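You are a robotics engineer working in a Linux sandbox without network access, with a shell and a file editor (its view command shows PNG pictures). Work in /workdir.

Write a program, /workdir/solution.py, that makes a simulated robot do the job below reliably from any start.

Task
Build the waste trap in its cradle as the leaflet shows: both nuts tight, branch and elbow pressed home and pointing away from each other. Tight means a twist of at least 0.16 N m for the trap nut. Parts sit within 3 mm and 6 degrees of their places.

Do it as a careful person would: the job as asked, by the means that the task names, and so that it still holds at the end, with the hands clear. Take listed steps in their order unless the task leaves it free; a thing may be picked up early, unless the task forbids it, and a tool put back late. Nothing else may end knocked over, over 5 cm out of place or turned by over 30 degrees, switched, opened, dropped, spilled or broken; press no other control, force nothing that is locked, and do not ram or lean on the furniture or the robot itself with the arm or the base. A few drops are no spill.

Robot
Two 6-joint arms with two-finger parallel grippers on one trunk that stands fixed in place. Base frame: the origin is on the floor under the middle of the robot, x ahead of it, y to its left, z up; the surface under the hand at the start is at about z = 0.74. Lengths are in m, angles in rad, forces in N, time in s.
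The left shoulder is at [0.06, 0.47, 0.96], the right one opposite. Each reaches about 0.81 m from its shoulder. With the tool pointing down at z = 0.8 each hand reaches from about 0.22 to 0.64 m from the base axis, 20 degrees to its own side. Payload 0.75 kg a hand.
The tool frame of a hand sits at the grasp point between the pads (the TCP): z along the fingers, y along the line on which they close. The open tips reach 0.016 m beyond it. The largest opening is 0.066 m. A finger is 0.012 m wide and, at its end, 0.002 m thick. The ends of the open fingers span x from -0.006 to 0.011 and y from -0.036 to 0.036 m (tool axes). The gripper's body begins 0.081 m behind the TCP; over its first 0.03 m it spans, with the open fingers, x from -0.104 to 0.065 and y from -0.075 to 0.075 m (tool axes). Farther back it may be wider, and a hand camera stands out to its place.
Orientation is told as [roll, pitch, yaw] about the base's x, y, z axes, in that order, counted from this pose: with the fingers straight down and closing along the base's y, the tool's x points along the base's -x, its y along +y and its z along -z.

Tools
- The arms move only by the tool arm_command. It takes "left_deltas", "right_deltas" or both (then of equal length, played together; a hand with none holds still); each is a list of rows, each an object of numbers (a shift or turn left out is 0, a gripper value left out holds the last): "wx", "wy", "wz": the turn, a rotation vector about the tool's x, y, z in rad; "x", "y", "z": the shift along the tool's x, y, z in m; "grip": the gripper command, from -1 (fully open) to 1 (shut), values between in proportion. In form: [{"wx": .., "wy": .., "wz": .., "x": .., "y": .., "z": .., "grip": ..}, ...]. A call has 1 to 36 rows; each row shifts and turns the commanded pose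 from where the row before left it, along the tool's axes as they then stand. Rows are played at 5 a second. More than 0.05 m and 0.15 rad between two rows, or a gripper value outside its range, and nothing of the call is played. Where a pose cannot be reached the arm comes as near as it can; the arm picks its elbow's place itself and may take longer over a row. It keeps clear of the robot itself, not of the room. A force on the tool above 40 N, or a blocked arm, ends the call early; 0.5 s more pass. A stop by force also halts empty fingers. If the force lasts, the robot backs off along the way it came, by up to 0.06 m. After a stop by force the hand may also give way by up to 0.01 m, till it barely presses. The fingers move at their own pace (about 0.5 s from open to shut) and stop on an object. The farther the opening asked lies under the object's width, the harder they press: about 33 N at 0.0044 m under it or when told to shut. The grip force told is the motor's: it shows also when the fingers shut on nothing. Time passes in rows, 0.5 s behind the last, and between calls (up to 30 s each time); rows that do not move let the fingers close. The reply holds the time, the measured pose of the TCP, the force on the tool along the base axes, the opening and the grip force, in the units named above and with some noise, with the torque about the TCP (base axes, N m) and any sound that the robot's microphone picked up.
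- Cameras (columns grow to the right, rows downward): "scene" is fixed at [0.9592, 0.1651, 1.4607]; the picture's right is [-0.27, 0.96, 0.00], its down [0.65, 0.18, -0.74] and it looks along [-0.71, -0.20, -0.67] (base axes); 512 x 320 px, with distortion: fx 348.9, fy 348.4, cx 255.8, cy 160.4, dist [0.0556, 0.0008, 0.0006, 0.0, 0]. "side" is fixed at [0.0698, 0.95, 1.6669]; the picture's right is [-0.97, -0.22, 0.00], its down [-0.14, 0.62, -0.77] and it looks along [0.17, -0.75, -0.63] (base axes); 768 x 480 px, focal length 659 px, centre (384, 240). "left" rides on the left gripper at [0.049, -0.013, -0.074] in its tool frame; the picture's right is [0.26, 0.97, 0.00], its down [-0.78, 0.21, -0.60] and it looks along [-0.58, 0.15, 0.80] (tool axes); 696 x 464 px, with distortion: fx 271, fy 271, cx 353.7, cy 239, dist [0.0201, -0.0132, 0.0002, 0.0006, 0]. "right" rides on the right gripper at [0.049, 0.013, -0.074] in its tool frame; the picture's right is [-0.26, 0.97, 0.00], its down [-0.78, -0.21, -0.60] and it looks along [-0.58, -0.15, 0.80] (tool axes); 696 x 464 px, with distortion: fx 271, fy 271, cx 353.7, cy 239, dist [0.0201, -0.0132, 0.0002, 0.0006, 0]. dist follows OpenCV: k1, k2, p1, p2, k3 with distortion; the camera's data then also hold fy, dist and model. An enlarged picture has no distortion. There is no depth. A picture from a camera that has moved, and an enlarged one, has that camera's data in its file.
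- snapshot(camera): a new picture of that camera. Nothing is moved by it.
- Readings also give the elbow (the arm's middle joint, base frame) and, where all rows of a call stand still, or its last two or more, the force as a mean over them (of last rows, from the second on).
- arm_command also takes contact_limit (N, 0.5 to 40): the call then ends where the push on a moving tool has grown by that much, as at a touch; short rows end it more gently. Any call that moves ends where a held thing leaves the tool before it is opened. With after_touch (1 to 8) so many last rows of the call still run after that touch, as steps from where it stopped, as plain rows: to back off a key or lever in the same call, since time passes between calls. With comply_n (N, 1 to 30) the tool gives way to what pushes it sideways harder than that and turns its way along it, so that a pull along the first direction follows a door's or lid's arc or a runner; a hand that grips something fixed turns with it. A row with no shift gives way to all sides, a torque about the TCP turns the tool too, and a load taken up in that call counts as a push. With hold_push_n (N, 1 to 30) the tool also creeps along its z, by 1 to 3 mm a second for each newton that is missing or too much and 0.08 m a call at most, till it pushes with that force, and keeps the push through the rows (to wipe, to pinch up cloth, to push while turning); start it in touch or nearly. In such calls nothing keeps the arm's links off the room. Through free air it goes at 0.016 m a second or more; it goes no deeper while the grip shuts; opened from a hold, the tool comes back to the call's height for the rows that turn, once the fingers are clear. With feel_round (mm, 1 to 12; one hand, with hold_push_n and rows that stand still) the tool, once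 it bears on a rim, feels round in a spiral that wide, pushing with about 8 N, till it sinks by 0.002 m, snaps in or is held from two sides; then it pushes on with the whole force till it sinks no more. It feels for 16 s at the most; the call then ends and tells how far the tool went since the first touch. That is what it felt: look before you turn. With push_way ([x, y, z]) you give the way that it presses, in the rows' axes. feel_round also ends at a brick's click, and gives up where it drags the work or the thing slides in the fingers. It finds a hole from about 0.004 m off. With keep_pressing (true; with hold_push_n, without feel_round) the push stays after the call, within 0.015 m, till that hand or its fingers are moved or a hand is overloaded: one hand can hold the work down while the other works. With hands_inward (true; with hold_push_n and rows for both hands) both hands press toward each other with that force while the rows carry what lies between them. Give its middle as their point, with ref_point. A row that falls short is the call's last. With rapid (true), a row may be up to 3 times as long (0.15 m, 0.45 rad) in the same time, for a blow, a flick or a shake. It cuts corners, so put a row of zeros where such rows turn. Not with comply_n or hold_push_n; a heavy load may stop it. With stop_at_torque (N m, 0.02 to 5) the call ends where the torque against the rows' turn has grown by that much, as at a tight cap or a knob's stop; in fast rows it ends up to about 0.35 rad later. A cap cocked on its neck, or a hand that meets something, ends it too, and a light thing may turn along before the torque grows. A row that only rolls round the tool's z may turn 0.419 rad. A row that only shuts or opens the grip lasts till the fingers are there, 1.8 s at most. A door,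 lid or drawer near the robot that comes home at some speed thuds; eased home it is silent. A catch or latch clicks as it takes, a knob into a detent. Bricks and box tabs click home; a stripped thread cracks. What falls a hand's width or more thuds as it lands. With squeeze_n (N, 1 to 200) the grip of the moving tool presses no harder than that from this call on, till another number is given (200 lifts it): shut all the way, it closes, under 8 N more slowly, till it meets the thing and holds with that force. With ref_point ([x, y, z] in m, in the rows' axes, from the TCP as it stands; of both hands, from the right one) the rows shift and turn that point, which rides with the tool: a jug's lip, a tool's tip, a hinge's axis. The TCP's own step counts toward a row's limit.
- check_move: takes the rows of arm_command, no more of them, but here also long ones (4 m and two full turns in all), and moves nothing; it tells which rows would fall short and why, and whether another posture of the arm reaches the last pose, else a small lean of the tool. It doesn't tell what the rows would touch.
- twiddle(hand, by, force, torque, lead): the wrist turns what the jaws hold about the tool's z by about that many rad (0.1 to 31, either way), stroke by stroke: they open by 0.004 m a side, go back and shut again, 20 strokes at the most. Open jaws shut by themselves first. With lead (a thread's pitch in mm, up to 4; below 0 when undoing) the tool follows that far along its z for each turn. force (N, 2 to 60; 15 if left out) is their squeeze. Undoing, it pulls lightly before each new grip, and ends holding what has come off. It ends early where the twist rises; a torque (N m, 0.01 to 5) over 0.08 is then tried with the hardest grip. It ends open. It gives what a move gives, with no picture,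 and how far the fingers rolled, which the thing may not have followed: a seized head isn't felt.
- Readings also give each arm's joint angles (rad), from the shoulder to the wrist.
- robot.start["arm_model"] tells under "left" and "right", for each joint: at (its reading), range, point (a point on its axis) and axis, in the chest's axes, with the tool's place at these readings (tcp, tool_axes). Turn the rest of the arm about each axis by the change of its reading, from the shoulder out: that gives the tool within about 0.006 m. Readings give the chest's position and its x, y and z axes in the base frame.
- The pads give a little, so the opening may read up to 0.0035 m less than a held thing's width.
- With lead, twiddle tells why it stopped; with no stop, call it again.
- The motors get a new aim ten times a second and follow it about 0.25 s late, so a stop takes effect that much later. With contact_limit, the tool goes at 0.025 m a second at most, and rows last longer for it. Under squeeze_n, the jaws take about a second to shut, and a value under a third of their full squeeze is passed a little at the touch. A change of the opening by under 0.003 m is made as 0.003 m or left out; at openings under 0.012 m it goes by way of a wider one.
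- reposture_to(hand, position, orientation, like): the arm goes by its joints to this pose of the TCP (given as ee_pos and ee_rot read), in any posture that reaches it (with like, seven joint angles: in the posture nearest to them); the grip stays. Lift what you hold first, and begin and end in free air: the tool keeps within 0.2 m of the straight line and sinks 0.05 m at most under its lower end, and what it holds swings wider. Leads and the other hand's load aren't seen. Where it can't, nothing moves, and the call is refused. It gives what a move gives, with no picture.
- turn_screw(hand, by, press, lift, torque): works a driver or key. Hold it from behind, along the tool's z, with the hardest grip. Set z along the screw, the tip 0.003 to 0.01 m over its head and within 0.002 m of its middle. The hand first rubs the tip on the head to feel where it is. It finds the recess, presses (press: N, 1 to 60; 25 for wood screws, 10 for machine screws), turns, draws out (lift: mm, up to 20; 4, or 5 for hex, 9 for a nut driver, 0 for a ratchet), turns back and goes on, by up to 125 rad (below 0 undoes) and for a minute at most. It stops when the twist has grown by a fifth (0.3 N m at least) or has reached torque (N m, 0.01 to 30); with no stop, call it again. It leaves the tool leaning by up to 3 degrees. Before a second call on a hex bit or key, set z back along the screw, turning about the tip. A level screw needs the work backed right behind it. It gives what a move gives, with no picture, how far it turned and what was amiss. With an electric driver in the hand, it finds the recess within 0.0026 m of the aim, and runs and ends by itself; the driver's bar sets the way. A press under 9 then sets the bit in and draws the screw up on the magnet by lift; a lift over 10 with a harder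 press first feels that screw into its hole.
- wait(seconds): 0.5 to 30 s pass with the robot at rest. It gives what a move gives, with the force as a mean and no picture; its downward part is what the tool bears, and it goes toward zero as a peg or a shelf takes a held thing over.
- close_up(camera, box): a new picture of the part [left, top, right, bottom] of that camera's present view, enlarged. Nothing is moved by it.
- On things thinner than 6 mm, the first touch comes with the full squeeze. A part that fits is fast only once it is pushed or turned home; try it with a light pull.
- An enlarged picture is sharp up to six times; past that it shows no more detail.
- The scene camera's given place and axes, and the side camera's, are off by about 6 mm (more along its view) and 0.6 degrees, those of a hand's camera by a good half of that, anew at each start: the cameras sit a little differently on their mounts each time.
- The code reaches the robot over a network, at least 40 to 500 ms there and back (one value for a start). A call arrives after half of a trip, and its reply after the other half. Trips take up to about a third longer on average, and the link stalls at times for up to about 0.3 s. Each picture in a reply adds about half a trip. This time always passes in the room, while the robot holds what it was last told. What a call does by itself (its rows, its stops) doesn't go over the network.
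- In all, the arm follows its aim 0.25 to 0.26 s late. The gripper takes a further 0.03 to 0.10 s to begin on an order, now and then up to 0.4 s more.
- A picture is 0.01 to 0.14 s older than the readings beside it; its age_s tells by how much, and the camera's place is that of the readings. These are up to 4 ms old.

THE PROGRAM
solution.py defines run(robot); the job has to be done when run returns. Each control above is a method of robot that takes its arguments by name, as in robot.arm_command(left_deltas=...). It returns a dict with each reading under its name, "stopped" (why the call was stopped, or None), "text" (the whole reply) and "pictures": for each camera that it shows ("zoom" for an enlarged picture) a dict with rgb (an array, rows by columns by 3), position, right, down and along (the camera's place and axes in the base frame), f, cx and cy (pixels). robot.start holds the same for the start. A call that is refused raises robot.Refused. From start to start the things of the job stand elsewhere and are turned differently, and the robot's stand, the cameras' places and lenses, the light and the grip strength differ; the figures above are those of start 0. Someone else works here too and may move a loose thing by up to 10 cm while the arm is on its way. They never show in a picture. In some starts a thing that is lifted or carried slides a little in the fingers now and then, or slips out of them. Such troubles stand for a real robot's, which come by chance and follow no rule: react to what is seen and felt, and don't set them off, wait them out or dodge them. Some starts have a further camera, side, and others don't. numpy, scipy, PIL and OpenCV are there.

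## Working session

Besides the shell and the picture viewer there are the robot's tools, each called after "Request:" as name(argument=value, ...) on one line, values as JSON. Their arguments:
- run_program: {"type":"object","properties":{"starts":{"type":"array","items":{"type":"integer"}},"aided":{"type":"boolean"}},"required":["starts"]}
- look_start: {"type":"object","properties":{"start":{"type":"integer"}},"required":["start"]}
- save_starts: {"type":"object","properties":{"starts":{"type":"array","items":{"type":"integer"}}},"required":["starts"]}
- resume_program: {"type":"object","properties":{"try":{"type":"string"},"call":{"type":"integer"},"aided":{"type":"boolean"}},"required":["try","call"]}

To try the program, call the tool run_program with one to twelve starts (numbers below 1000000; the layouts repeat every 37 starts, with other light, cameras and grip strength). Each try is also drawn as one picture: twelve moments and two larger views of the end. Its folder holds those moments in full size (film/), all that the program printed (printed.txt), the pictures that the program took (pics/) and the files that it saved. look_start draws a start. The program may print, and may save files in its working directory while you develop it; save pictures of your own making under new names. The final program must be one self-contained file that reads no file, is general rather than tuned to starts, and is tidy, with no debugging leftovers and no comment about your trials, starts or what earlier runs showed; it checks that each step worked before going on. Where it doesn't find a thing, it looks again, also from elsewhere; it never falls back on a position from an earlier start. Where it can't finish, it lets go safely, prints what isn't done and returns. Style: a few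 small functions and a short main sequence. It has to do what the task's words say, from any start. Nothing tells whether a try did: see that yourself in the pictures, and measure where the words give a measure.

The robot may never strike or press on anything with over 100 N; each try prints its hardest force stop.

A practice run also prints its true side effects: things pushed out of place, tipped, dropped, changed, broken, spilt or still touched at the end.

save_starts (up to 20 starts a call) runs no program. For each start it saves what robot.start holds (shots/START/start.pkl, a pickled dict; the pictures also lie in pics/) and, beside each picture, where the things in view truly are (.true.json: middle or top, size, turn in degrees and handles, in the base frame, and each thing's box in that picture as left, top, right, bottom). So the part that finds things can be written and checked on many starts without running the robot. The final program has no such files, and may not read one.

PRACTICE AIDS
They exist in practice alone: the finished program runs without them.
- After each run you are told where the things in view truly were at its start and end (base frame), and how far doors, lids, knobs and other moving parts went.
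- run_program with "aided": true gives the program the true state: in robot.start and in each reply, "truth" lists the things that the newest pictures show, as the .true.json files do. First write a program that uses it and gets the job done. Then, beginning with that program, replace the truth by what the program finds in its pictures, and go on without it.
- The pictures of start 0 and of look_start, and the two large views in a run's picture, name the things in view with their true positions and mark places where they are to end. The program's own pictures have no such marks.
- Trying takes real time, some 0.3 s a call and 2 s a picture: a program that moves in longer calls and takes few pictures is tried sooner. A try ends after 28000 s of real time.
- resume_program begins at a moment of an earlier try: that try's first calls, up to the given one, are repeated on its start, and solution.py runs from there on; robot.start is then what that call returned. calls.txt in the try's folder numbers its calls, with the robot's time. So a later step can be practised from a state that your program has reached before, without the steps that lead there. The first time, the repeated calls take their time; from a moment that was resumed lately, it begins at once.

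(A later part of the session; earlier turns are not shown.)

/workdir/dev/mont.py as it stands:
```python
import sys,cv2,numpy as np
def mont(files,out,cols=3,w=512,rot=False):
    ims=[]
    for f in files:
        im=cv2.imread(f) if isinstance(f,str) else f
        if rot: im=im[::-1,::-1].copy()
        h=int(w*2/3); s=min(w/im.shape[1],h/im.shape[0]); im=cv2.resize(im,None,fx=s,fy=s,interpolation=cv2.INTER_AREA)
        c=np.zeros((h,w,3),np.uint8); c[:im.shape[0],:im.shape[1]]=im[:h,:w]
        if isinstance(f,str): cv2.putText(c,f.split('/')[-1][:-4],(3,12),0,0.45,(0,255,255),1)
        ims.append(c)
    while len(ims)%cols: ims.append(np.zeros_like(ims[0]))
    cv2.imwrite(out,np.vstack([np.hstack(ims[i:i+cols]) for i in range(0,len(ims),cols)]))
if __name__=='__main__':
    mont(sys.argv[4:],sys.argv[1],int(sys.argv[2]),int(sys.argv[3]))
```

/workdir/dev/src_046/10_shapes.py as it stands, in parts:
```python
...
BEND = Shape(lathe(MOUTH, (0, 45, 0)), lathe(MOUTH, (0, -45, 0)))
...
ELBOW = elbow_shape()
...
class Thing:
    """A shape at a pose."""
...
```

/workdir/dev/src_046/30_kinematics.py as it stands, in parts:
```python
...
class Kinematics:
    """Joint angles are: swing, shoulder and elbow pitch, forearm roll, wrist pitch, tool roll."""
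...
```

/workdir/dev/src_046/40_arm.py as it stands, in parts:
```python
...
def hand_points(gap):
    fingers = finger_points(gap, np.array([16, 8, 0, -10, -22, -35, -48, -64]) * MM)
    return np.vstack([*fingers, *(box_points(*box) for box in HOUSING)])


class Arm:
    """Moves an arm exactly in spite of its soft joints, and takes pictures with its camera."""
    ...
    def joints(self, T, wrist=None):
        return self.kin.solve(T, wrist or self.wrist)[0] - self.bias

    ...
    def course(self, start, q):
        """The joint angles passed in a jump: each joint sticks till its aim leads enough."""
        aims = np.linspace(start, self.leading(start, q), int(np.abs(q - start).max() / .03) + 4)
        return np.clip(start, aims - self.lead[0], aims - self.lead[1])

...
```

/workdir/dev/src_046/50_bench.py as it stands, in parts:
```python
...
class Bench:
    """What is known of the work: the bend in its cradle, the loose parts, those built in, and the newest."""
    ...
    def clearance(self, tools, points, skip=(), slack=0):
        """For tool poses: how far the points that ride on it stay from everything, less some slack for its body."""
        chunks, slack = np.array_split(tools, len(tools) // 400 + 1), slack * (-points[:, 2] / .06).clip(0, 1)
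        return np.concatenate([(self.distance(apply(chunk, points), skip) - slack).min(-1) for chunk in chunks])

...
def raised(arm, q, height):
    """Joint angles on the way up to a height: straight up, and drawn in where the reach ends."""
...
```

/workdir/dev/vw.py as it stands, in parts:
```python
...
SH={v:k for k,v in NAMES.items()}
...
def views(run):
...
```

Request:
run_program(starts=[127,138,136,133,129,121,139,140,142,143,144,145])

```text
start 127: the program ran to its end; ended at 1756 s after 754 calls; force stops 0; side effects: none; picture: runs/046_start127/film.png
truly, at the start (base frame, m): long pipe middle [0.397, 0.278, 0.81], turned -8.0 degrees; sealing washer middle [0.34, 0.15, 0.771], turned -90.0 degrees; short pipe middle [0.411, -0.181, 0.794], turned 130.0 degrees; sealing washer middle [0.34, -0.15, 0.771], turned -90.0 degrees; trap nut middle [0.265, 0.051, 0.769], turned -46.0 degrees; appliance branch middle [0.517, 0.234, 0.777], turned 59.0 degrees; trap nut middle [0.516, -0.365, 0.763], turned -159.0 degrees; outlet elbow middle [0.552, -0.299, 0.782], turned 31.0 degrees; trap bend middle [0.45, 0.0, 0.811], turned -90.0 degrees; waste trap board middle [0.41, 0.0, 0.782], turned -90.0 degrees
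truly, at the end (base frame, m): long pipe middle [0.45, 0.046, 0.885], turned -23.0 degrees; sealing washer middle [0.45, 0.045, 0.866], turned -93.0 degrees; short pipe middle [0.451, -0.044, 0.869], turned 70.0 degrees; sealing washer middle [0.45, -0.044, 0.866], turned -45.0 degrees; trap nut middle [0.45, 0.046, 0.863], turned 26.0 degrees; appliance branch middle [0.45, 0.062, 0.95], turned -91.0 degrees; trap nut middle [0.451, -0.044, 0.863], turned -65.0 degrees; outlet elbow middle [0.451, -0.054, 0.92], turned -89.0 degrees

start 138: the program ran to its end; ended at 1201 s after 671 calls; force stops 0; side effects: none; picture: runs/046_start138/film.png
truly, at the start (base frame, m): long pipe middle [0.333, 0.433, 0.81], turned 58.0 degrees; sealing washer middle [0.34, 0.25, 0.771], turned -90.0 degrees; short pipe middle [0.28, -0.106, 0.794], turned 2.0 degrees; sealing washer middle [0.34, -0.05, 0.771], turned -90.0 degrees; trap nut middle [0.428, 0.25, 0.769], turned -79.0 degrees; appliance branch middle [0.434, 0.402, 0.777], turned 142.0 degrees; trap nut middle [0.336, 0.055, 0.769], turned 124.0 degrees; outlet elbow middle [0.397, -0.106, 0.782], turned -21.0 degrees; trap bend middle [0.45, 0.1, 0.811], turned -90.0 degrees; waste trap board middle [0.41, 0.1, 0.782], turned -90.0 degrees
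truly, at the end (base frame, m): long pipe middle [0.449, 0.145, 0.885], turned 64.0 degrees; sealing washer middle [0.45, 0.145, 0.866], turned -91.0 degrees; short pipe middle [0.45, 0.056, 0.869], turned 36.0 degrees; sealing washer middle [0.45, 0.055, 0.866], turned -80.0 degrees; trap nut middle [0.45, 0.145, 0.863], turned -111.0 degrees; appliance branch middle [0.449, 0.162, 0.95], turned -89.0 degrees; trap nut middle [0.45, 0.055, 0.863], turned 70.0 degrees; outlet elbow middle [0.449, 0.045, 0.92], turned -92.0 degrees

start 136: the program ran to its end; ended at 1522 s after 812 calls; force stops 0; side effects: none; picture: runs/046_start136/film.png
truly, at the start (base frame, m): long pipe middle [0.653, 0.174, 0.81], turned 147.0 degrees; sealing washer middle [0.44, 0.2, 0.771], turned -90.0 degrees; short pipe middle [0.395, -0.231, 0.794], turned 40.0 degrees; sealing washer middle [0.44, -0.1, 0.771], turned -90.0 degrees; trap nut middle [0.431, 0.334, 0.769], turned 165.0 degrees; appliance branch middle [0.525, 0.367, 0.777], turned -53.0 degrees; trap nut middle [0.42, 0.04, 0.769], turned 179.0 degrees; outlet elbow middle [0.528, -0.233, 0.781], turned 101.0 degrees; trap bend middle [0.55, 0.05, 0.811], turned -90.0 degrees; waste trap board middle [0.51, 0.05, 0.782], turned -90.0 degrees
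truly, at the end (base frame, m): long pipe middle [0.55, 0.095, 0.885], turned 178.0 degrees; sealing washer middle [0.55, 0.095, 0.866], turned -21.0 degrees; short pipe middle [0.551, 0.006, 0.869], turned -3.0 degrees; sealing washer middle [0.551, 0.006, 0.866], turned -158.0 degrees; trap nut middle [0.55, 0.005, 0.863], turned -101.0 degrees; appliance branch middle [0.55, 0.112, 0.95], turned -88.0 degrees; trap nut middle [0.55, 0.095, 0.863], turned 111.0 degrees; outlet elbow middle [0.55, -0.005, 0.92], turned -90.0 degrees

start 133: the program ran to its end; ended at 1387 s after 832 calls; force stops 2, the hardest at 44 N; side effects: none; picture: runs/046_start133/film.png
truly, at the start (base frame, m): long pipe middle [0.488, 0.181, 0.81], turned 57.0 degrees; sealing washer middle [0.29, 0.1, 0.771], turned -90.0 degrees; short pipe middle [0.504, -0.074, 0.794], turned 24.0 degrees; sealing washer middle [0.29, -0.2, 0.771], turned -90.0 degrees; trap nut middle [0.392, 0.095, 0.769], turned 101.0 degrees; appliance branch middle [0.376, 0.244, 0.777], turned 78.0 degrees; trap nut middle [0.24, -0.287, 0.769], turned -12.0 degrees; outlet elbow middle [0.242, -0.063, 0.782], turned -173.0 degrees; trap bend middle [0.4, -0.05, 0.811], turned -90.0 degrees; waste trap board middle [0.36, -0.05, 0.782], turned -90.0 degrees; leaflet middle [0.675, -0.04, 0.873], turned -85.0 degrees
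truly, at the end (base frame, m): long pipe middle [0.394, -0.002, 0.885], turned 102.0 degrees; sealing washer middle [0.395, -0.002, 0.866], turned -79.0 degrees; short pipe middle [0.396, -0.092, 0.869], turned 23.0 degrees; sealing washer middle [0.396, -0.092, 0.866], turned -90.0 degrees; trap nut middle [0.395, -0.002, 0.863], turned -135.0 degrees; appliance branch middle [0.395, 0.015, 0.95], turned -91.0 degrees; trap nut middle [0.396, -0.092, 0.863], turned -61.0 degrees; outlet elbow middle [0.395, -0.102, 0.92], turned -91.0 degrees
trouble nut it is no longer where it was
trouble nut it does not find its seat

start 129: the program ran to its end; ended at 1574 s after 795 calls; force stops 0; side effects: none; picture: runs/046_start129/film.png
truly, at the start (base frame, m): long pipe middle [0.228, 0.054, 0.81], turned 172.0 degrees; sealing washer middle [0.29, 0.3, 0.771], turned -90.0 degrees; short pipe middle [0.377, 0.012, 0.794], turned 61.0 degrees; sealing washer middle [0.29, 0.0, 0.771], turned -90.0 degrees; trap nut middle [0.502, 0.159, 0.769], turned 162.0 degrees; appliance branch middle [0.47, 0.459, 0.777], turned 153.0 degrees; trap nut middle [0.253, -0.105, 0.769], turned -105.0 degrees; outlet elbow middle [0.238, 0.148, 0.782], turned -53.0 degrees; trap bend middle [0.4, 0.15, 0.811], turned -90.0 degrees; waste trap board middle [0.36, 0.15, 0.782], turned -90.0 degrees; leaflet middle [0.686, 0.2, 0.873], turned -94.0 degrees
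truly, at the end (base frame, m): long pipe middle [0.4, 0.194, 0.885], turned 179.0 degrees; sealing washer middle [0.4, 0.194, 0.866], turned -133.0 degrees; short pipe middle [0.4, 0.105, 0.869], turned 136.0 degrees; sealing washer middle [0.4, 0.105, 0.866], turned -81.0 degrees; trap nut middle [0.4, 0.194, 0.863], turned 157.0 degrees; appliance branch middle [0.4, 0.211, 0.95], turned -91.0 degrees; trap nut middle [0.4, 0.104, 0.863], turned 17.0 degrees; outlet elbow middle [0.4, 0.094, 0.92], turned -91.0 degrees; trap bend middle [0.4, 0.149, 0.811], turned -90.0 degrees
trouble elbow the hand met something

start 121: the program ran to its end; ended at 1213 s after 722 calls; force stops 0; side effects: none; picture: runs/046_start121/film.png
truly, at the start (base frame, m): long pipe middle [0.589, 0.224, 0.81], turned -64.0 degrees; sealing washer middle [0.39, 0.2, 0.771], turned -90.0 degrees; short pipe middle [0.617, -0.243, 0.794], turned -145.0 degrees; sealing washer middle [0.39, -0.1, 0.771], turned -90.0 degrees; trap nut middle [0.308, 0.212, 0.769], turned -98.0 degrees; appliance branch middle [0.372, 0.414, 0.769], turned 14.0 degrees; trap nut middle [0.324, -0.281, 0.769], turned -41.0 degrees; outlet elbow middle [0.36, -0.218, 0.782], turned -21.0 degrees; trap bend middle [0.5, 0.05, 0.811], turned -90.0 degrees; waste trap board middle [0.46, 0.05, 0.782], turned -90.0 degrees
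truly, at the end (base frame, m): long pipe middle [0.499, 0.096, 0.885], turned -64.0 degrees; sealing washer middle [0.499, 0.095, 0.866], turned -60.0 degrees; short pipe middle [0.5, 0.006, 0.869], turned 157.0 degrees; sealing washer middle [0.5, 0.006, 0.866], turned -63.0 degrees; trap nut middle [0.5, 0.096, 0.863], turned 166.0 degrees; appliance branch middle [0.499, 0.112, 0.95], turned -89.0 degrees; trap nut middle [0.5, 0.006, 0.863], turned -109.0 degrees; outlet elbow middle [0.5, -0.004, 0.92], turned -90.0 degrees

start 139: the program ran to its end; ended at 1614 s after 771 calls; force stops 0; side effects: none; picture: runs/046_start139/film.png
truly, at the start (base frame, m): long pipe middle [0.6, -0.067, 0.81], turned -5.0 degrees; sealing washer middle [0.39, 0.1, 0.771], turned -90.0 degrees; short pipe middle [0.348, 0.031, 0.794], turned 154.0 degrees; sealing washer middle [0.39, -0.2, 0.771], turned -90.0 degrees; trap nut middle [0.464, 0.096, 0.769], turned -162.0 degrees; appliance branch middle [0.485, 0.28, 0.777], turned 45.0 degrees; trap nut middle [0.385, -0.087, 0.769], turned 54.0 degrees; outlet elbow middle [0.364, -0.416, 0.775], turned -58.0 degrees; trap bend middle [0.5, -0.05, 0.811], turned -90.0 degrees; waste trap board middle [0.46, -0.05, 0.782], turned -90.0 degrees
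truly, at the end (base frame, m): long pipe middle [0.5, -0.005, 0.885], turned -43.0 degrees; sealing washer middle [0.501, -0.005, 0.866], turned -38.0 degrees; short pipe middle [0.501, -0.094, 0.869], turned -179.0 degrees; sealing washer middle [0.501, -0.095, 0.866], turned -116.0 degrees; trap nut middle [0.501, -0.004, 0.863], turned 141.0 degrees; appliance branch middle [0.5, 0.012, 0.95], turned -88.0 degrees; trap nut middle [0.501, -0.094, 0.863], turned 143.0 degrees; outlet elbow middle [0.501, -0.104, 0.92], turned -90.0 degrees
trouble washer it is pinched too deep to go over the pipe

start 140: the program ran to its end; ended at 1296 s after 600 calls; force stops 0; side effects: none; picture: runs/046_start140/film.png
truly, at the start (base frame, m): long pipe middle [0.368, 0.185, 0.81], turned 96.0 degrees; sealing washer middle [0.29, 0.1, 0.771], turned -90.0 degrees; short pipe middle [0.356, 0.064, 0.794], turned -38.0 degrees; sealing washer middle [0.29, -0.2, 0.771], turned -90.0 degrees; trap nut middle [0.29, 0.254, 0.769], turned 139.0 degrees; appliance branch middle [0.227, 0.003, 0.777], turned -32.0 degrees; trap nut middle [0.262, -0.391, 0.769], turned 81.0 degrees; outlet elbow middle [0.348, -0.272, 0.782], turned -110.0 degrees; trap bend middle [0.4, -0.05, 0.811], turned -90.0 degrees; waste trap board middle [0.36, -0.05, 0.782], turned -90.0 degrees; leaflet middle [0.665, -0.068, 0.873], turned -85.0 degrees
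truly, at the end (base frame, m): long pipe middle [0.4, -0.004, 0.885], turned -110.0 degrees; sealing washer middle [0.4, -0.005, 0.866], turned -61.0 degrees; short pipe middle [0.401, -0.095, 0.869], turned 44.0 degrees; sealing washer middle [0.401, -0.095, 0.866], turned -39.0 degrees; trap nut middle [0.4, -0.005, 0.863], turned -79.0 degrees; appliance branch middle [0.4, 0.012, 0.95], turned -91.0 degrees; trap nut middle [0.4, -0.095, 0.863], turned 95.0 degrees; outlet elbow middle [0.4, -0.105, 0.92], turned -90.0 degrees

start 142: the program ran to its end; ended at 1317 s after 788 calls; force stops 0; side effects: none; picture: runs/046_start142/film.png
truly, at the start (base frame, m): long pipe middle [0.463, 0.313, 0.81], turned 159.0 degrees; sealing washer middle [0.34, 0.25, 0.771], turned -90.0 degrees; short pipe middle [0.283, 0.183, 0.794], turned 172.0 degrees; sealing washer middle [0.34, -0.05, 0.771], turned -90.0 degrees; trap nut middle [0.258, 0.114, 0.769], turned -83.0 degrees; appliance branch middle [0.543, 0.13, 0.777], turned -11.0 degrees; trap nut middle [0.375, -0.264, 0.764], turned -55.0 degrees; outlet elbow middle [0.47, -0.21, 0.781], turned 177.0 degrees; trap bend middle [0.45, 0.1, 0.811], turned -90.0 degrees; waste trap board middle [0.41, 0.1, 0.782], turned -90.0 degrees
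truly, at the end (base frame, m): long pipe middle [0.449, 0.145, 0.885], turned 159.0 degrees; sealing washer middle [0.45, 0.145, 0.866], turned -87.0 degrees; short pipe middle [0.45, 0.056, 0.869], turned 8.0 degrees; sealing washer middle [0.45, 0.055, 0.866], turned -83.0 degrees; trap nut middle [0.45, 0.145, 0.863], turned -112.0 degrees; appliance branch middle [0.45, 0.162, 0.95], turned -91.0 degrees; trap nut middle [0.45, 0.055, 0.863], turned 100.0 degrees; outlet elbow middle [0.45, 0.045, 0.92], turned -90.0 degrees

start 143: the program ran to its end; ended at 3747 s after 1525 calls; force stops 0; side effects: none; picture: runs/046_start143/film.png
truly, at the start (base frame, m): long pipe middle [0.265, -0.017, 0.81], turned -101.0 degrees; sealing washer middle [0.29, 0.1, 0.771], turned -90.0 degrees; short pipe middle [0.453, -0.377, 0.794], turned 42.0 degrees; sealing washer middle [0.29, -0.2, 0.771], turned -90.0 degrees; trap nut middle [0.329, 0.271, 0.769], turned -167.0 degrees; appliance branch middle [0.45, 0.301, 0.775], turned 125.0 degrees; trap nut middle [0.482, -0.097, 0.769], turned -18.0 degrees; outlet elbow middle [0.478, -0.019, 0.781], turned -10.0 degrees; trap bend middle [0.4, -0.05, 0.811], turned -90.0 degrees; waste trap board middle [0.36, -0.05, 0.782], turned -90.0 degrees; leaflet middle [0.662, -0.074, 0.873], turned -92.0 degrees
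truly, at the end (base frame, m): long pipe middle [0.353, -0.014, 0.885], turned -140.0 degrees; sealing washer middle [0.353, -0.014, 0.866], turned -62.0 degrees; short pipe middle [0.345, -0.104, 0.869], turned 41.0 degrees; sealing washer middle [0.345, -0.104, 0.866], turned 18.0 degrees; trap nut middle [0.345, -0.104, 0.863], turned -98.0 degrees; appliance branch middle [0.354, 0.002, 0.95], turned -95.0 degrees; trap nut middle [0.353, -0.014, 0.863], turned -159.0 degrees; outlet elbow middle [0.527, -0.06, 0.764], turned 32.0 degrees
trouble elbow it is nowhere to be seen
trouble elbow it is nowhere to be seen
trouble elbow it is nowhere to be seen
trouble elbow it is nowhere to be seen
Not done: elbow (it is nowhere to be seen)

start 144: the program ran to its end; ended at 1689 s after 849 calls; force stops 0; side effects: none; picture: runs/046_start144/film.png
truly, at the start (base frame, m): long pipe middle [0.408, -0.055, 0.81], turned 99.0 degrees; sealing washer middle [0.39, 0.1, 0.771], turned -90.0 degrees; short pipe middle [0.324, -0.243, 0.794], turned 122.0 degrees; sealing washer middle [0.39, -0.2, 0.771], turned -90.0 degrees; trap nut middle [0.317, 0.199, 0.769], turned -133.0 degrees; appliance branch middle [0.493, 0.247, 0.777], turned 174.0 degrees; trap nut middle [0.441, -0.325, 0.769], turned -35.0 degrees; outlet elbow middle [0.603, -0.149, 0.782], turned 50.0 degrees; trap bend middle [0.5, -0.05, 0.811], turned -90.0 degrees; waste trap board middle [0.46, -0.05, 0.782], turned -90.0 degrees
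truly, at the end (base frame, m): long pipe middle [0.5, -0.005, 0.885], turned 66.0 degrees; sealing washer middle [0.5, -0.005, 0.866], turned -24.0 degrees; short pipe middle [0.501, -0.095, 0.869], turned 66.0 degrees; sealing washer middle [0.501, -0.095, 0.866], turned 155.0 degrees; trap nut middle [0.501, -0.005, 0.863], turned -96.0 degrees; appliance branch middle [0.501, 0.012, 0.95], turned -90.0 degrees; trap nut middle [0.501, -0.095, 0.863], turned -12.0 degrees; outlet elbow middle [0.5, -0.105, 0.92], turned -91.0 degrees
trouble nut the fingers do not get to their place

start 145: the program ran to its end; ended at 1225 s after 606 calls; force stops 0; side effects: none; picture: runs/046_start145/film.png
truly, at the start (base frame, m): long pipe middle [0.308, 0.192, 0.81], turned 80.0 degrees; sealing washer middle [0.29, 0.3, 0.771], turned -90.0 degrees; short pipe middle [0.319, 0.127, 0.794], turned -32.0 degrees; sealing washer middle [0.29, 0.0, 0.771], turned -90.0 degrees; trap nut middle [0.503, 0.17, 0.769], turned -176.0 degrees; appliance branch middle [0.473, 0.53, 0.763], turned -41.0 degrees; trap nut middle [0.383, -0.019, 0.769], turned 81.0 degrees; outlet elbow middle [0.219, -0.239, 0.762], turned -90.0 degrees; trap bend middle [0.4, 0.15, 0.811], turned -90.0 degrees; waste trap board middle [0.36, 0.15, 0.782], turned -90.0 degrees; leaflet middle [0.663, 0.159, 0.873], turned -91.0 degrees
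truly, at the end (base frame, m): long pipe middle [0.4, 0.194, 0.885], turned 81.0 degrees; sealing washer middle [0.4, 0.194, 0.866], turned -102.0 degrees; short pipe middle [0.4, 0.104, 0.869], turned -24.0 degrees; sealing washer middle [0.401, 0.104, 0.866], turned -71.0 degrees; trap nut middle [0.4, 0.194, 0.863], turned 132.0 degrees; appliance branch middle [0.401, 0.211, 0.95], turned -91.0 degrees; trap nut middle [0.4, 0.104, 0.863], turned -179.0 degrees; outlet elbow middle [0.4, 0.094, 0.92], turned -91.0 degrees; trap bend middle [0.4, 0.149, 0.811], turned -90.0 degrees
```

```bash
cd /workdir; grep -n -E "== state|TROUBLE|RELAY|plan |FOLLOW|STOP|JUMP|REFUSED|ROUTE|put down|carry" runs/046_start143/log.txt | cut -c1-200 | head -90
```

```text
159:== state 186 calibrated
160:plan long left cost 1.2 pitch 7 lean 7 [ 0.  0. 62.] 1
163:plan long left cost 1.2 pitch 7 lean 7 [ 0.  0. 62.] 1
164:plan long left cost 1.2 pitch 7 lean 7 [ 0.  0. 62.] 1
177:carry 0 0.3511558645225087 1 lean 8 yaw -15
178:FOLLOW 0.81 [0.07 1.12 0.42] [0.39 0.19 0.06]
194:FOLLOW 0.78 [-0.34  2.78 -2.1 ] [0.38 0.11 0.39]
198:== state 217 long
199:plan short right cost 0.6 pitch -0 lean 0 [ 0.  0. 53.] 1
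202:plan short right cost 0.6 pitch -0 lean 0 [ 0.  0. 53.] 1
203:plan short right cost 0.6 pitch -0 lean 0 [ 0.  0. 53.] 1
216:carry 0 0.0 1 lean 0 yaw -0
217:FOLLOW 0.69 [-1.15  0.96 -0.08] [-0.22 -0.27  0.12]
237:FOLLOW 0.71 [-0.45  0.6   0.84] [ 0.12 -0.25 -0.5 ]
241:== state 249 short
242:plan washer left cost 4.4 pitch 15 lean 15 [  5.74 -21.44  15.09] 1
243:plan washer right cost 4.3 pitch 15 lean 15 [21.44  5.75 15.09] 1
246:plan washer left cost 4.4 pitch 15 lean 15 [-5.74 21.44 15.09] 1
247:plan washer left cost 4.4 pitch 15 lean 15 [-5.74 21.44 15.09] 1
272:carry 0 0.0 1 lean 18 yaw -90
273:FOLLOW 0.72 [1.32 1.03 0.38] [ 0.52 -0.25 -0.43]
305:FOLLOW 0.73 [-0.44  1.8  -1.37] [ 0.49 -0.27 -0.22]
309:== state 295 washer
310:plan washer right cost 4.3 pitch 15 lean 15 [21.44  5.75 15.09] 1
313:plan washer right cost 4.2 pitch 7 lean 8 [22.2  -0.75 14.89] 1
314:plan washer right cost 4.2 pitch 7 lean 8 [22.2  -0.75 14.89] 1
333:carry 0 0.0 1 lean 6 yaw 60
334:FOLLOW 0.80 [-1.69  1.17  0.22] [-0.22 -0.34 -0.54]
366:FOLLOW 0.76 [-1.16  0.82 -0.3 ] [ 0.18 -0.1  -0.66]
381:FOLLOW 0.75 [-0.3  -0.34 -0.85] [-0.07 -0.18 -0.71]
385:== state 350 washer
386:plan nut right cost 2.1 pitch 45 lean 45 [ 0.  0. 15.] 1
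387:plan nut left cost 1.5 pitch 15 lean 10 [ 0.  0. 15.] 1
392:plan nut right cost 2.4 pitch 45 lean 45 [ 0.  0. 15.] 1
393:plan nut right cost 2.4 pitch 45 lean 45 [ 0.  0. 15.] 1
406:carry 0 0.11258268291848889 1 lean 45 yaw -135
407:ROUTE [-69.67 -37.24 -37.24 -18.82 -15.12 -15.88 -15.17]
408:REFUSED it found no way there; nothing moved [ 0.46 -0.67  0.49  0.74  1.85 -1.48] [ 1.2  -0.74  0.51 -0.83  1.66  1.39]
409:FOLLOW 0.82 [-0.98  0.43 -1.44] [-0.23  0.21  0.13]
437:FOLLOW 0.73 [-0.36  2.28 -2.22] [0.59 0.14 0.07]
528:== state 466 nut
529:plan nut left cost 2.1 pitch 60 lean 55 [ 0.  0. 15.] -1
532:plan nut left cost 1.9 pitch 60 lean 60 [ 0.  0. 15.] -1
533:plan nut left cost 1.9 pitch 60 lean 60 [ 0.  0. 15.] -1
546:carry 0 0.34096981625503914 1 lean 57 yaw 75
547:REFUSED it found no way there; nothing moved [-0.25 -1.5   2.    1.94 -1.12 -1.17] [-1.24 -0.63  0.68  0.92  1.04 -1.26]
548:FOLLOW 0.80 [ 0.04  0.53 -0.17] [0.16 0.09 0.1 ]
564:FOLLOW 0.71 [-2.26 -1.76 -1.31] [-0.49  0.34  0.55]
639:STOP stopped in row 6 (right hand): the torque grew by the amount asked; the commanded pose is now the measured one ["right joints allow a turn about the tool's z of: [2.967, -2.967]", 'stopped in
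646:STOP stopped in row 3 (right hand): the torque grew by the amount asked; the commanded pose is now the measured one ["right joints allow a turn about the tool's z of: [5.061, -0.873]", 'stopped in
650:== state 572 nut
651:plan branch left cost 1.7 pitch 67 lean 45 [ 0.  0. 12.] 1
654:plan branch left cost 1.7 pitch 60 lean 50 [ 0.  0. 12.] 1
655:plan branch left cost 1.7 pitch 60 lean 50 [ 0.  0. 12.] 1
658:plan branch left cost 1.6 pitch 67 lean 44 [ 0.  0. 12.] 1
671:carry 0 0.20414236957094753 1 lean 69 yaw 135
672:FOLLOW 0.66 [ 2.27 -0.22  1.13] [ 0.46 -0.4   0.49]
696:FOLLOW 0.68 [-0.58  1.46 -1.4 ] [0.05 0.2  0.81]
711:FOLLOW 0.73 [-1.22  4.85 -2.09] [0.14 0.07 0.53]
726:FOLLOW 0.76 [ 1.66 -4.54 -0.03] [ 0.13 -0.03 -0.34]
730:== state 647 branch
731:plan elbow right cost 11.6 pitch 150 lean 19 [35.  0. 46.] 1
734:plan elbow right cost 11.6 pitch 150 lean 18 [35.  0. 46.] 1
735:plan elbow right cost 11.6 pitch 150 lean 18 [35.  0. 46.] 1
748:carry 0 2.28261435503076 1 lean 102 yaw -119
749:ROUTE [-67.45 -37.83 -38.61 -39.04 -38.61 -38.61 -38.16]
750:REFUSED it found no way there; nothing moved [ 0.71 -0.5   0.51  0.18  1.39  0.67] [ 0.39 -0.7   1.43  1.58  1.83  2.57]
751:FOLLOW 0.25 [-3.58  2.8  -3.58] [ 0.04  0.04 -0.  ]
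753:FOLLOW 0.26 [-8.04  6.58 -5.99] [ 0.01  0.04 -0.  ]
833:ROUTE [-27.66 -27.66 -30.42 -33.41  -9.96  -9.37  -8.33]
834:FOLLOW 0.19 [-5.82 23.02  5.75] [0.05 0.11 0.04]
836:FOLLOW 0.57 [-48.75  -9.69   1.  ] [-0.4   0.36 -1.31]
840:FOLLOW 0.64 [0.76 0.07 0.71] [-0.06 -0.09 -2.14]
844:FOLLOW 0.60 [ 0.65 -1.46 -0.92] [-0.06 -0.09 -0.54]
970:TROUBLE elbow it is nowhere to be seen
972:FOLLOW 0.70 [-1.98 -1.08  0.46] [ 0.09 -0.11 -2.71]
976:FOLLOW 0.72 [-0.8  -0.01  0.98] [-0.02 -0.05 -2.72]
980:FOLLOW 0.61 [-1.58 -0.11 -1.51] [-0.27 -0.23 -0.72]
1103:TROUBLE elbow it is nowhere to be seen
1105:FOLLOW 0.70 [-1.53 -2.01  0.06] [-0.03 -0.26 -2.69]
1109:FOLLOW 0.73 [-0.89 -0.63  0.26] [-0.12  0.03 -2.7 ]
1113:FOLLOW 0.62 [-1.01 -0.2  -1.34] [-0.26 -0.19 -0.7 ]
1237:TROUBLE elbow it is nowhere to be seen
1239:FOLLOW 0.69 [-2.28 -2.03  0.25] [ 0.11  0.03 -2.65]
1243:FOLLOW 0.73 [-0.9  -0.21  0.3 ] [-0.09 -0.02 -2.68]
1247:FOLLOW 0.62 [-2.35  0.16 -1.53] [-0.22 -0.06 -0.76]
1370:TROUBLE elbow it is nowhere to be seen
```

View /workdir/runs/046_start143/film.png

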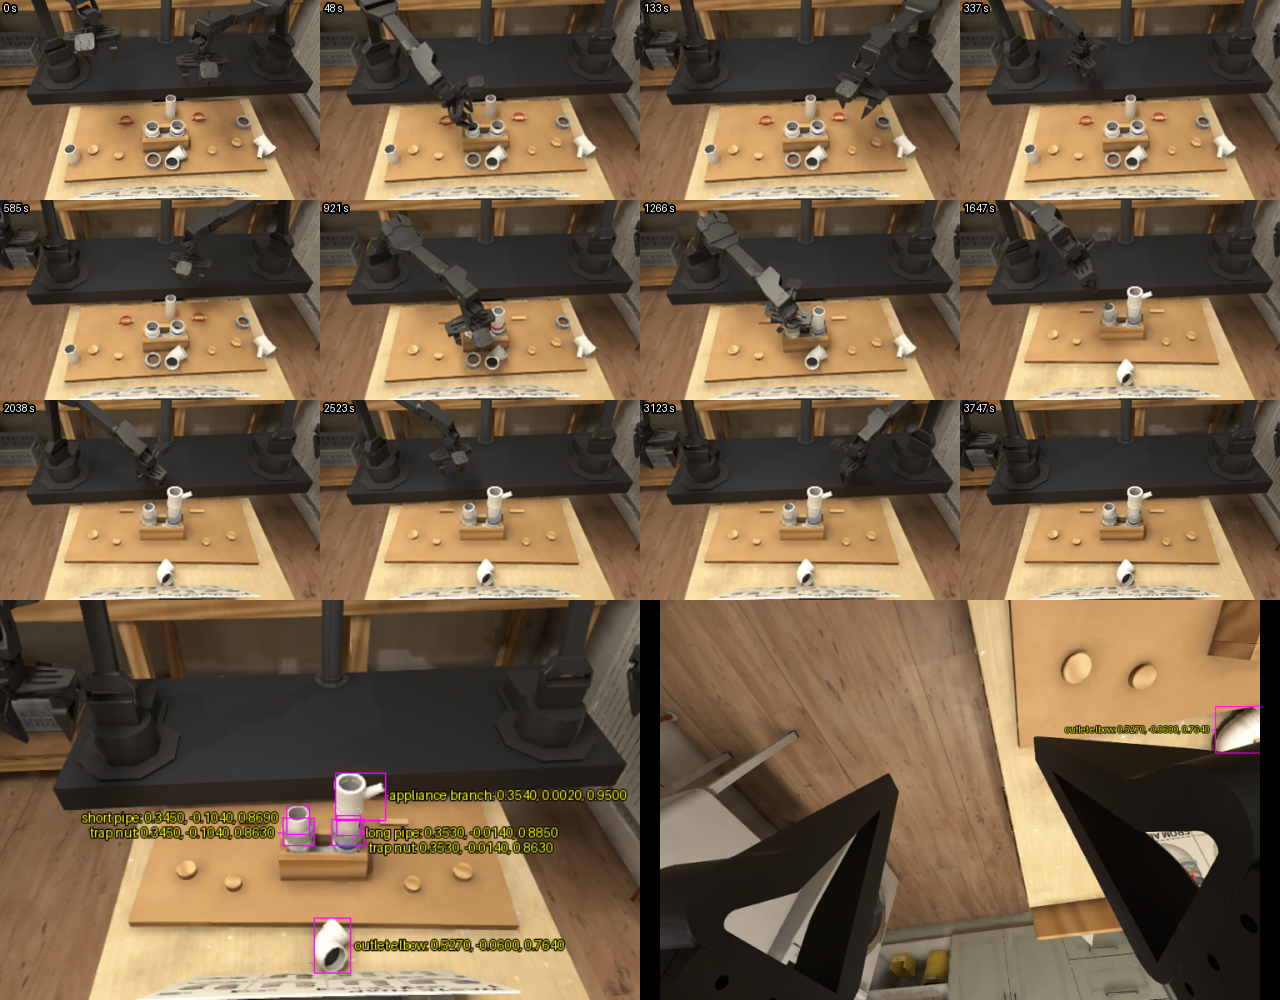

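```bash
cd /workdir; sed -n 731,790p runs/046_start143/log.txt | cut -c1-170; echo ...; sed -n 822,840p runs/046_start143/log.txt | cut -c1-170; grep -h ROUTE runs/04[456]_*/log.txt | wc -l; grep ROUTE runs/046_*/log.txt | cut -c1-120
```

```text
plan elbow right cost 11.6 pitch 150 lean 19 [35.  0. 46.] 1
relook elbow True 0.82 [ 0.3  -0.39 -0.49] [483.05 -10.91 783.65]
   # 651 relook
plan elbow right cost 11.6 pitch 150 lean 18 [35.  0. 46.] 1
plan elbow right cost 11.6 pitch 150 lean 18 [35.  0. 46.] 1
relook elbow True 0.77 [-0.03 -0.21  0.35] [483.02 -11.12 784.  ]
   # 656 relook
relook elbow True 0.83 [ 0.21  0.65 -1.01] [483.23 -10.47 782.99]
   # 658 relook
relook elbow True 0.82 [ 0.63 -0.61 -0.26] [483.86 -11.07 782.72]
   # 660 relook
  miss [1.7  0.09 0.72]
shut t 1539.7 tcp [510.04 -23.97 795.54] lead [  3. -10.  -3.   1.  -4.  -2.] F [-12.7, -10.5, 2.8] M [-0.09, -0.05, 0.05] gap 0.0455 31.6 
DRAW IN [0. 0. 0.] 12 [-1.61 -1.61 -1.61 -1.61 -1.61 -1.61 -1.61 -1.61 -1.61 -1.61 -1.61 -1.61]
  load 0.79 gap 0.0455 [-0.    0.88 -0.35] [ 10.45 -48.62]
   # 663 sight
FREE 45.54632420066617
carry 0 2.28261435503076 1 lean 102 yaw -119
ROUTE [-67.45 -37.83 -38.61 -39.04 -38.61 -38.61 -38.16]
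REFUSED it found no way there; nothing moved [ 0.71 -0.5   0.51  0.18  1.39  0.67] [ 0.39 -0.7   1.43  1.58  1.83  2.57]
FOLLOW 0.25 [-3.58  2.8  -3.58] [ 0.04  0.04 -0.  ]
   # 666 follow
FOLLOW 0.26 [-8.04  6.58 -5.99] [ 0.01  0.04 -0.  ]
   # 667 follow
  load 0.81 gap 0.0455 [-0.15  0.04 -0.06] [-0.96  0.31]
  base 0.37 [-0.08  0.21  0.18] [0.02 0.01]
   # 668 sight
lower [ 0.07  0.11 24.92] [ -4. -47.   4.  13.   7.   7.] tip 0.0
  load 0.80 gap 0.0455 [ 0.06 -0.02 -0.01] [-0.52  0.22]
  base 0.33 [ 0.09 -0.02 -0.54] [-0.01 -0.06]
   # 670 sight
lower [ 1.14 -0.44  5.39] [ -2.  -3. -15.   4.   9.   0.] tip 0.0
  load 0.80 gap 0.0455 [-0.02 -0.05  0.26] [-0.37  0.38]
  base 0.54 [-2.85  2.64  1.72] [-0.56 -0.95]
   # 672 sight
lower [ 5.08 -2.48  0.97] [  2. -31.   4.  10.   3.  -4.] tip 0.0
  load 0.81 gap 0.0455 [ 0.07  0.06 -0.3 ] [-0.66  0.36]
  base 0.43 [-3.37  1.97  1.34] [-0.54 -0.98]
   # 674 sight
lower [ 0.22  0.19 15.85] [  3. -42.   0.   9.   4.   1.] tip 0.0
  load 0.80 gap 0.0455 [-0.1  -0.01  0.16] [-0.03 -0.01]
  base 0.39 [-3.32  2.62  1.23] [-0.6  -1.02]
   # 676 sight
lower [0.38 0.48 6.31] [  3.  -4. -10.   6.   9.  -5.] tip 0.0
  load 0.81 gap 0.0455 [ 0.11 -0.02 -0.05] [-1.04  0.79]
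  base 0.49 [-5.62  4.72  1.23] [-0.93 -1.53]
   # 678 sight
lower [ 2.89 -1.58 -0.8 ] [  1. -28.   3.   1.  -3.  -5.] tip 0.1
  load 0.80 gap 0.0455 [-0.04  0.06 -0.15] [-0.29  0.5 ]
  base 0.45 [-5.67  4.53  2.06] [-1.04 -1.54]
   # 680 sight
lower [ 0.39 -1.04 -0.24] [  3. -26.  -1.   8.   7.   5.] tip 0.2
  load 0.80 gap 0.0455 [ 0.01 -0.06  0.24] [ 0.31 -0.21]
  base 0.47 [-8.37  6.07  4.43] [-1.16 -1.84]
   # 682 sight
lower [ 2.6  -1.54 -0.62] [  3. -26.  -4.   6.  10.   4.] tip 0.1
  load 0.78 gap 0.0455 [ 0.01  0.01 -0.02] [ 0.73 -0.45]
  base 0.51 [-8.71  6.01  5.83] [-1.18 -1.81]
   # 684 sight
lower [-1.53  0.27 -0.38] [  1. -26. -11.   6.  10.   1.] tip 0.0
...
lower [ 1.71 -0.15 -3.44] [  3. -25.  -2.   7.   4.  -5.] tip 0.3
  load 0.79 gap 0.0455 [-0.    0.04 -0.12] [-0.4   0.44]
  base 0.44 [-8.82  6.55  6.43] [-1.18 -1.74]
   # 702 sight
lower [ 0.65  0.49 -3.31] [  3. -23.   3.   9.  -0.  -7.] tip 0.2
  load 0.79 gap 0.0455 [ 0.    0.03 -0.22] [-0.39  0.58]
  base 0.45 [-9.02  6.14  6.17] [-1.17 -1.77]
   # 704 sight
lower [-0.91  0.85 -5.04] [  1. -23.   3.  10.  -1.  -4.] tip 0.1
down t 1591.1 tcp [ 379.13 -116.36  947.05] lead [ -4.  -4. -10.   6.   9.  -1.] F [-11.6, -3.0, 5.3] M [-0.3, -0.12, -0.25] gap 0.0455 30.9 
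clear [ 0.37 -0.27 -0.14]
ROUTE [-27.66 -27.66 -30.42 -33.41  -9.96  -9.37  -8.33]
FOLLOW 0.19 [-5.82 23.02  5.75] [0.05 0.11 0.04]
   # 712 follow
FOLLOW 0.57 [-48.75  -9.69   1.  ] [-0.4   0.36 -1.31]
   # 713 follow
SEAT elbow 0.32 [-0.46  4.33] short 8.3 [-0.62 -1.18] yaw 40.6
   # 714 seat
FOLLOW 0.64 [0.76 0.07 0.71] [-0.06 -0.09 -2.14]
68
runs/046_start121/log.txt:ROUTE [-36.41 -36.41 -37.   -32.76  -4.24  -6.08 -10.13]
runs/046_start127/log.txt:ROUTE [-37.   -25.8  -18.93  -1.68  -7.52 -14.17 -13.56]
runs/046_start127/log.txt:ROUTE [-41.   -39.9  -49.46 -37.   -13.83 -12.89 -12.74]
runs/046_start129/log.txt:ROUTE [ -1.33  -1.33  -1.03  -2.21  -4.68  -7.79 -10.39]
runs/046_start133/log.txt:ROUTE [-71.44 -37.45 -37.24 -37.    -8.75 -15.4  -23.62]
runs/046_start133/log.txt:ROUTE [-13.35  -8.86 -10.8  -14.16 -10.64 -10.13  -9.08]
runs/046_start133/log.txt:ROUTE [-52.14 -37.83 -37.   -26.   -10.08 -11.29 -12.64]
runs/046_start133/log.txt:ROUTE [-37.   -37.   -37.   -21.55  -1.47  -3.7   -4.38]
runs/046_start136/log.txt:ROUTE [-38.   -37.24 -36.41 -27.41 -12.49 -13.69 -16.67]
runs/046_start139/log.txt:ROUTE [-26.7  -16.26  -5.01  -8.7   -9.16  -9.52 -11.96]
runs/046_start139/log.txt:ROUTE [-37.24 -27.69 -22.77 -12.24 -19.15 -24.14 -20.27]
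runs/046_start140/log.txt:ROUTE [-52.4  -37.24 -37.24 -32.   -21.57 -22.47 -30.53]
runs/046_start140/log.txt:ROUTE [-37.24 -37.24 -31.22 -16.29 -17.26 -15.89 -14.89]
runs/046_start140/log.txt:ROUTE [-29.5  -27.96 -41.   -36.73  -5.62  -5.36  -4.9 ]
runs/046_start142/log.txt:ROUTE [-71.51 -37.24 -33.51 -14.56 -16.38 -17.68 -20.36]
runs/046_start142/log.txt:ROUTE [-37.83 -37.83 -37.24 -42.62 -40.66  -7.63  -9.26]
runs/046_start143/log.txt:ROUTE [-69.67 -37.24 -37.24 -18.82 -15.12 -15.88 -15.17]
runs/046_start143/log.txt:ROUTE [-67.45 -37.83 -38.61 -39.04 -38.61 -38.61 -38.16]
runs/046_start143/log.txt:ROUTE [-27.66 -27.66 -30.42 -33.41  -9.96  -9.37  -8.33]
runs/046_start144/log.txt:ROUTE [-64.78 -43.39 -37.24 -40.   -38.61  -8.41  -8.08]
runs/046_start144/log.txt:ROUTE [-39.24 -39.24 -43.06 -27.    -6.12 -10.99 -13.49]
runs/046_start145/log.txt:ROUTE [-31.78 -27.11  -4.08  -2.34  -5.88 -10.85 -15.9 ]
runs/046_start145/log.txt:ROUTE [-35.32 -16.44  -1.72  -3.95  -7.   -11.21 -12.82]
runs/046_start145/log.txt:ROUTE [-37.   -37.   -37.    -6.04  -5.16  -6.3   -7.28]
```

```bash
cd /workdir; ls runs/046_start143/ | grep -E "^v(6[4-9]|7[0-1])" | tr '\n' ' '; sed -n 660,675p runs/046_start143/calls.txt | cut -c1-200
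```

```text
v646_follow.jpg v647_seat.jpg v651_relook.jpg v656_relook.jpg v658_relook.jpg v660_relook.jpg v663_sight.jpg v666_follow.jpg v667_follow.jpg v668_sight.jpg v670_sight.jpg v672_sight.jpg v674_sight.jpg v676_sight.jpg v678_sight.jpg v680_sight.jpg v682_sight.jpg v684_sight.jpg v686_sight.jpg v688_sight.jpg v690_sight.jpg v692_sight.jpg v694_sight.jpg v696_sight.jpg v698_sight.jpg v700_sight.jpg v702_sight.jpg v704_sight.jpg v712_follow.jpg v713_follow.jpg v714_seat.jpg v717_follow.jpg v718_seat.jpg 660 1537.5 s close_up
661 1539.7 s arm_command
662 1541.3 s arm_command
663 1541.6 s close_up
664 1543.9 s reposture_to
665 1549.9 s arm_command
666 1552.0 s close_up
667 1553.0 s close_up
668 1553.9 s close_up
669 1556.3 s arm_command
670 1556.6 s close_up
671 1558.2 s arm_command
672 1558.4 s close_up
673 1560.6 s arm_command
674 1560.9 s close_up
675 1562.9 s arm_command
```

```bash
cd /workdir; cat > dev/t_route.py <<'E'
import sys,time; sys.path.insert(0,'/workdir/dev')
from vw import *
def load(run,n):
    d=pickle.load(open(f'/workdir/runs/{run}/state{n}.pkl','rb')); b=Bench.__new__(Bench); b.arms=[]
    for x in d['arms']:
        a=Arm.__new__(Arm); a.__dict__.update(x); a.kin=Kinematics.__new__(Kinematics); a.kin.__dict__.update(x['kin']); a.load=a.nudged=a.picked=None; b.arms.append(a)
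    b.newest=[]; b.tried_grasps=[]; b.bend=Thing(BEND,d['bend']); b.loose=[Thing(SH[n],T) for n,T in d['loose']]; b.built=[Thing(SH[n],T) for n,T in d['built']]; return b
if __name__=='__main__':
    b=load('046_start143',647); V=views('046_start143'); v,(el,),_=V(663); arm=b.arms[1]; b.loose=[]
    tool=v.at@inv(arm.mount); arm.q=arm.joints(tool,1); arm.load=Thing(ELBOW,inv(tool)@el.at); arm.gap=.0455
    v2,_,_=V(668); q=arm.joints(v2.at@inv(arm.mount),1); print(arm.q,q, arm.kin.limits)
    points=np.vstack([hand_points(arm.gap),arm.load.skin])
    for height in (0,.92,.97,1.02,1.07,1.12,1.17):
        corners=np.array([arm.q,*raised(arm,arm.q,height),*raised(arm,q,height)[::-1],q]); print('h',height)
        for a,c in zip(corners,corners[1:]):
            tools=arm.kin.tool(arm.course(a,c)+arm.bias); room=b.clearance(tools,points)
            print('   ',c,tools[-1][:3,3],'min %.0f at %d/%d'%(room.min()*1e3,room.argmin(),len(room)),tools[room.argmin()][:3,3])
E
python3 dev/t_route.py
echo; for f in runs/04[456]_*/log.txt; do awk -v f=$f '/^carry/{c=1;n=0;s=""} /^FOLLOW/{if(c){s=s" "$2;n++}} /^lower|^put down/{if(c&&n>1)print f,s; c=0}' $f; done
```

```text
[ 0.71 -0.31  0.48  0.19  1.24  0.64] [ 0.4  -0.65  1.43  1.57  1.83  2.57] [[-3.05 -3.19 -0.16 -3.05 -1.83 -3.05]
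 [ 3.05 -0.15  2.91  3.05  2.2   3.06]]
h 0
    [ 0.4  -0.65  1.43  1.57  1.83  2.57] [ 0.39 -0.12  0.98] min -38 at 16/68 [ 0.45 -0.05  0.8 ]
h 0.92
    [ 0.71 -0.5   0.52  0.18  1.39  0.68] [ 0.49 -0.04  0.92] min -8 at 2/10 [ 0.5  -0.03  0.82]
    [ 0.4  -0.65  1.43  1.57  1.83  2.57] [ 0.39 -0.12  0.98] min -2 at 4/66 [ 0.48 -0.04  0.9 ]
h 0.97
    [ 0.71 -0.62  0.57  0.18  1.46  0.69] [ 0.48 -0.05  0.97] min -8 at 2/14 [ 0.5  -0.03  0.82]
    [ 0.4  -0.65  1.43  1.57  1.83  2.57] [ 0.39 -0.12  0.98] min -4 at 4/66 [ 0.47 -0.06  0.96]
h 1.02
    [ 0.7  -0.71  0.56  0.18  1.55  0.71] [ 0.47 -0.07  1.02] min -9 at 2/17 [ 0.5  -0.03  0.82]
    [ 0.4  -0.75  1.43  1.59  1.82  2.66] [ 0.39 -0.12  1.02] min -4 at 11/69 [ 0.43 -0.07  0.99]
    [ 0.4  -0.65  1.43  1.57  1.83  2.57] [ 0.39 -0.12  0.98] min 25 at 6/7 [ 0.39 -0.12  0.98]
h 1.07
    [ 0.7  -0.76  0.48  0.18  1.68  0.74] [ 0.45 -0.08  1.07] min -8 at 2/18 [ 0.5  -0.03  0.83]
    [ 0.4  -0.84  1.4   1.61  1.81  2.79] [ 0.39 -0.12  1.07] min 23 at 29/72 [ 0.39 -0.09  1.02]
    [ 0.4  -0.65  1.43  1.57  1.83  2.57] [ 0.39 -0.12  0.98] min 25 at 10/11 [ 0.39 -0.12  0.98]
h 1.12
    [ 0.69 -0.91  0.55  0.18  1.75  0.75] [ 0.42 -0.11  1.12] min -8 at 2/23 [ 0.5  -0.03  0.82]
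    [ 0.4  -0.92  1.35  1.64  1.79  2.92] [ 0.39 -0.12  1.12] min 183 at 71/76 [ 0.38 -0.12  1.12]
    [ 0.4  -0.65  1.43  1.57  1.83  2.57] [ 0.39 -0.12  0.98] min 25 at 14/15 [ 0.39 -0.12  0.98]
h 1.17
    [ 0.68 -1.01  0.54  0.19  1.87  0.77] [ 0.4  -0.14  1.17] min -9 at 2/27 [ 0.5  -0.03  0.82]
    [ 0.4  -0.98  1.26  1.66  1.77  3.01] [ 0.39 -0.12  1.17] min 205 at 77/78 [ 0.39 -0.12  1.17]
    [ 0.4  -0.65  1.43  1.57  1.83  2.57] [ 0.39 -0.12  0.98] min 25 at 17/18 [ 0.39 -0.12  0.98]

runs/046_start143/log.txt  0.25 0.26
```

```bash
cd /workdir; for s in 133 129 144 139; do echo "--- $s"; grep -n -E "TROUBLE|STOP|JUMP|RELAY|put down" runs/046_start$s/log.txt | grep -v "torque grew" | cut -c1-220; done; for d in runs/046_*; do echo $d $(grep -E "== state" $d/log.txt | awk '{print $3}' | tr '\n' ' ') "| lower" $(awk '/^carry/{if(n)printf "%d ",n; n=0} /^lower/{n++} END{print n}' $d/log.txt); done
```

```text
--- 133
314:TROUBLE nut it is no longer where it was
580:STOP stopped in row 2 (right hand): the force on the tool passed its limit at 42 N (the readings are from after the stop); the commanded pose is now the measured one ["right joints allow a turn about the tool's z of:
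641:STOP stopped in row 2 (right hand): the force on the tool passed its limit at 44 N (the readings are from after the stop); the commanded pose is now the measured one ["right joints allow a turn about the tool's z of:
682:TROUBLE nut it does not find its seat
686:put down t 807.5 tcp [370.45  90.88 779.67] lead [ 3. -3. -6. -9.  2. 13.] F [-4.1, -20.6, 7.9] M [0.16, 0.06, 0.24] gap 0.0536 32.8 
922:RELAY 6 [-0.1   0.06 -0.1 ]
940:put down t 1212.1 tcp [268.45   3.14 797.98] lead [ 3. -7.  1. -3. -1.  4.] F [0.4, -3.6, 5.0] M [0.39, 0.05, 0.0] gap 0.0454 32.9 
--- 129
902:STOP None ["right hand out of reach, approached as far as the arm can: row 4 (row 4: the arm would meet the robot's body; short by 0.006 m and 0.0 rad)", "right joints allow a turn about the tool's z of: [0.0, 0.0]"]
903:TROUBLE elbow the hand met something
--- 144
585:TROUBLE nut the fingers do not get to their place
916:RELAY 6 [-0.16  0.04 -0.1 ]
933:put down t 1446.9 tcp [338.57 -30.87 797.73] lead [-2. -2.  2.  6. -6. -3.] F [-0.2, 0.3, 6.4] M [-0.18, 0.2, 0.16] gap 0.0468 30.0 
--- 139
300:TROUBLE washer it is pinched too deep to go over the pipe
304:put down t 611.2 tcp [314.73  -3.66 782.68] lead [  0.   9.   4.  -2. -25.  -5.] F [-3.8, -8.2, 14.7] M [-0.64, 0.16, -0.12] gap 0.0022 32.8 
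runs/046_start121 97 129 165 220 275 390 594 663 717 | lower 3 4 13 13 3 7 6 5
runs/046_start127 148 179 230 269 322 430 611 680 751 | lower 4 13 6 6 4 31 5 4
runs/046_start129 112 148 192 294 404 508 639 706 791 | lower 5 9 28 24 5 5 4 5
runs/046_start133 105 136 167 206 263 425 663 732 829 | lower 3 3 5 12 6 40 4 5 5
runs/046_start136 181 219 257 293 329 476 644 726 805 | lower 7 5 6 5 3 4 4 7
runs/046_start138 105 142 176 212 258 366 534 605 667 | lower 7 3 4 6 6 13 5 8
runs/046_start139 122 159 197 250 347 484 602 697 766 | lower 5 6 12 5 3 3 8 3
runs/046_start140 103 137 178 213 244 349 457 529 596 | lower 5 6 4 3 3 4 5 4
runs/046_start142 100 145 199 307 378 488 640 707 783 | lower 11 14 31 11 4 4 4 4
runs/046_start143 186 217 249 295 350 466 572 647 | lower 3 4 7 7 6 3 5 19
runs/046_start144 122 162 193 243 276 519 640 734 843 | lower 7 3 11 4 38 2 6 5
runs/046_start145 94 128 161 207 249 353 484 549 602 | lower 5 4 7 6 4 4 3 4
```

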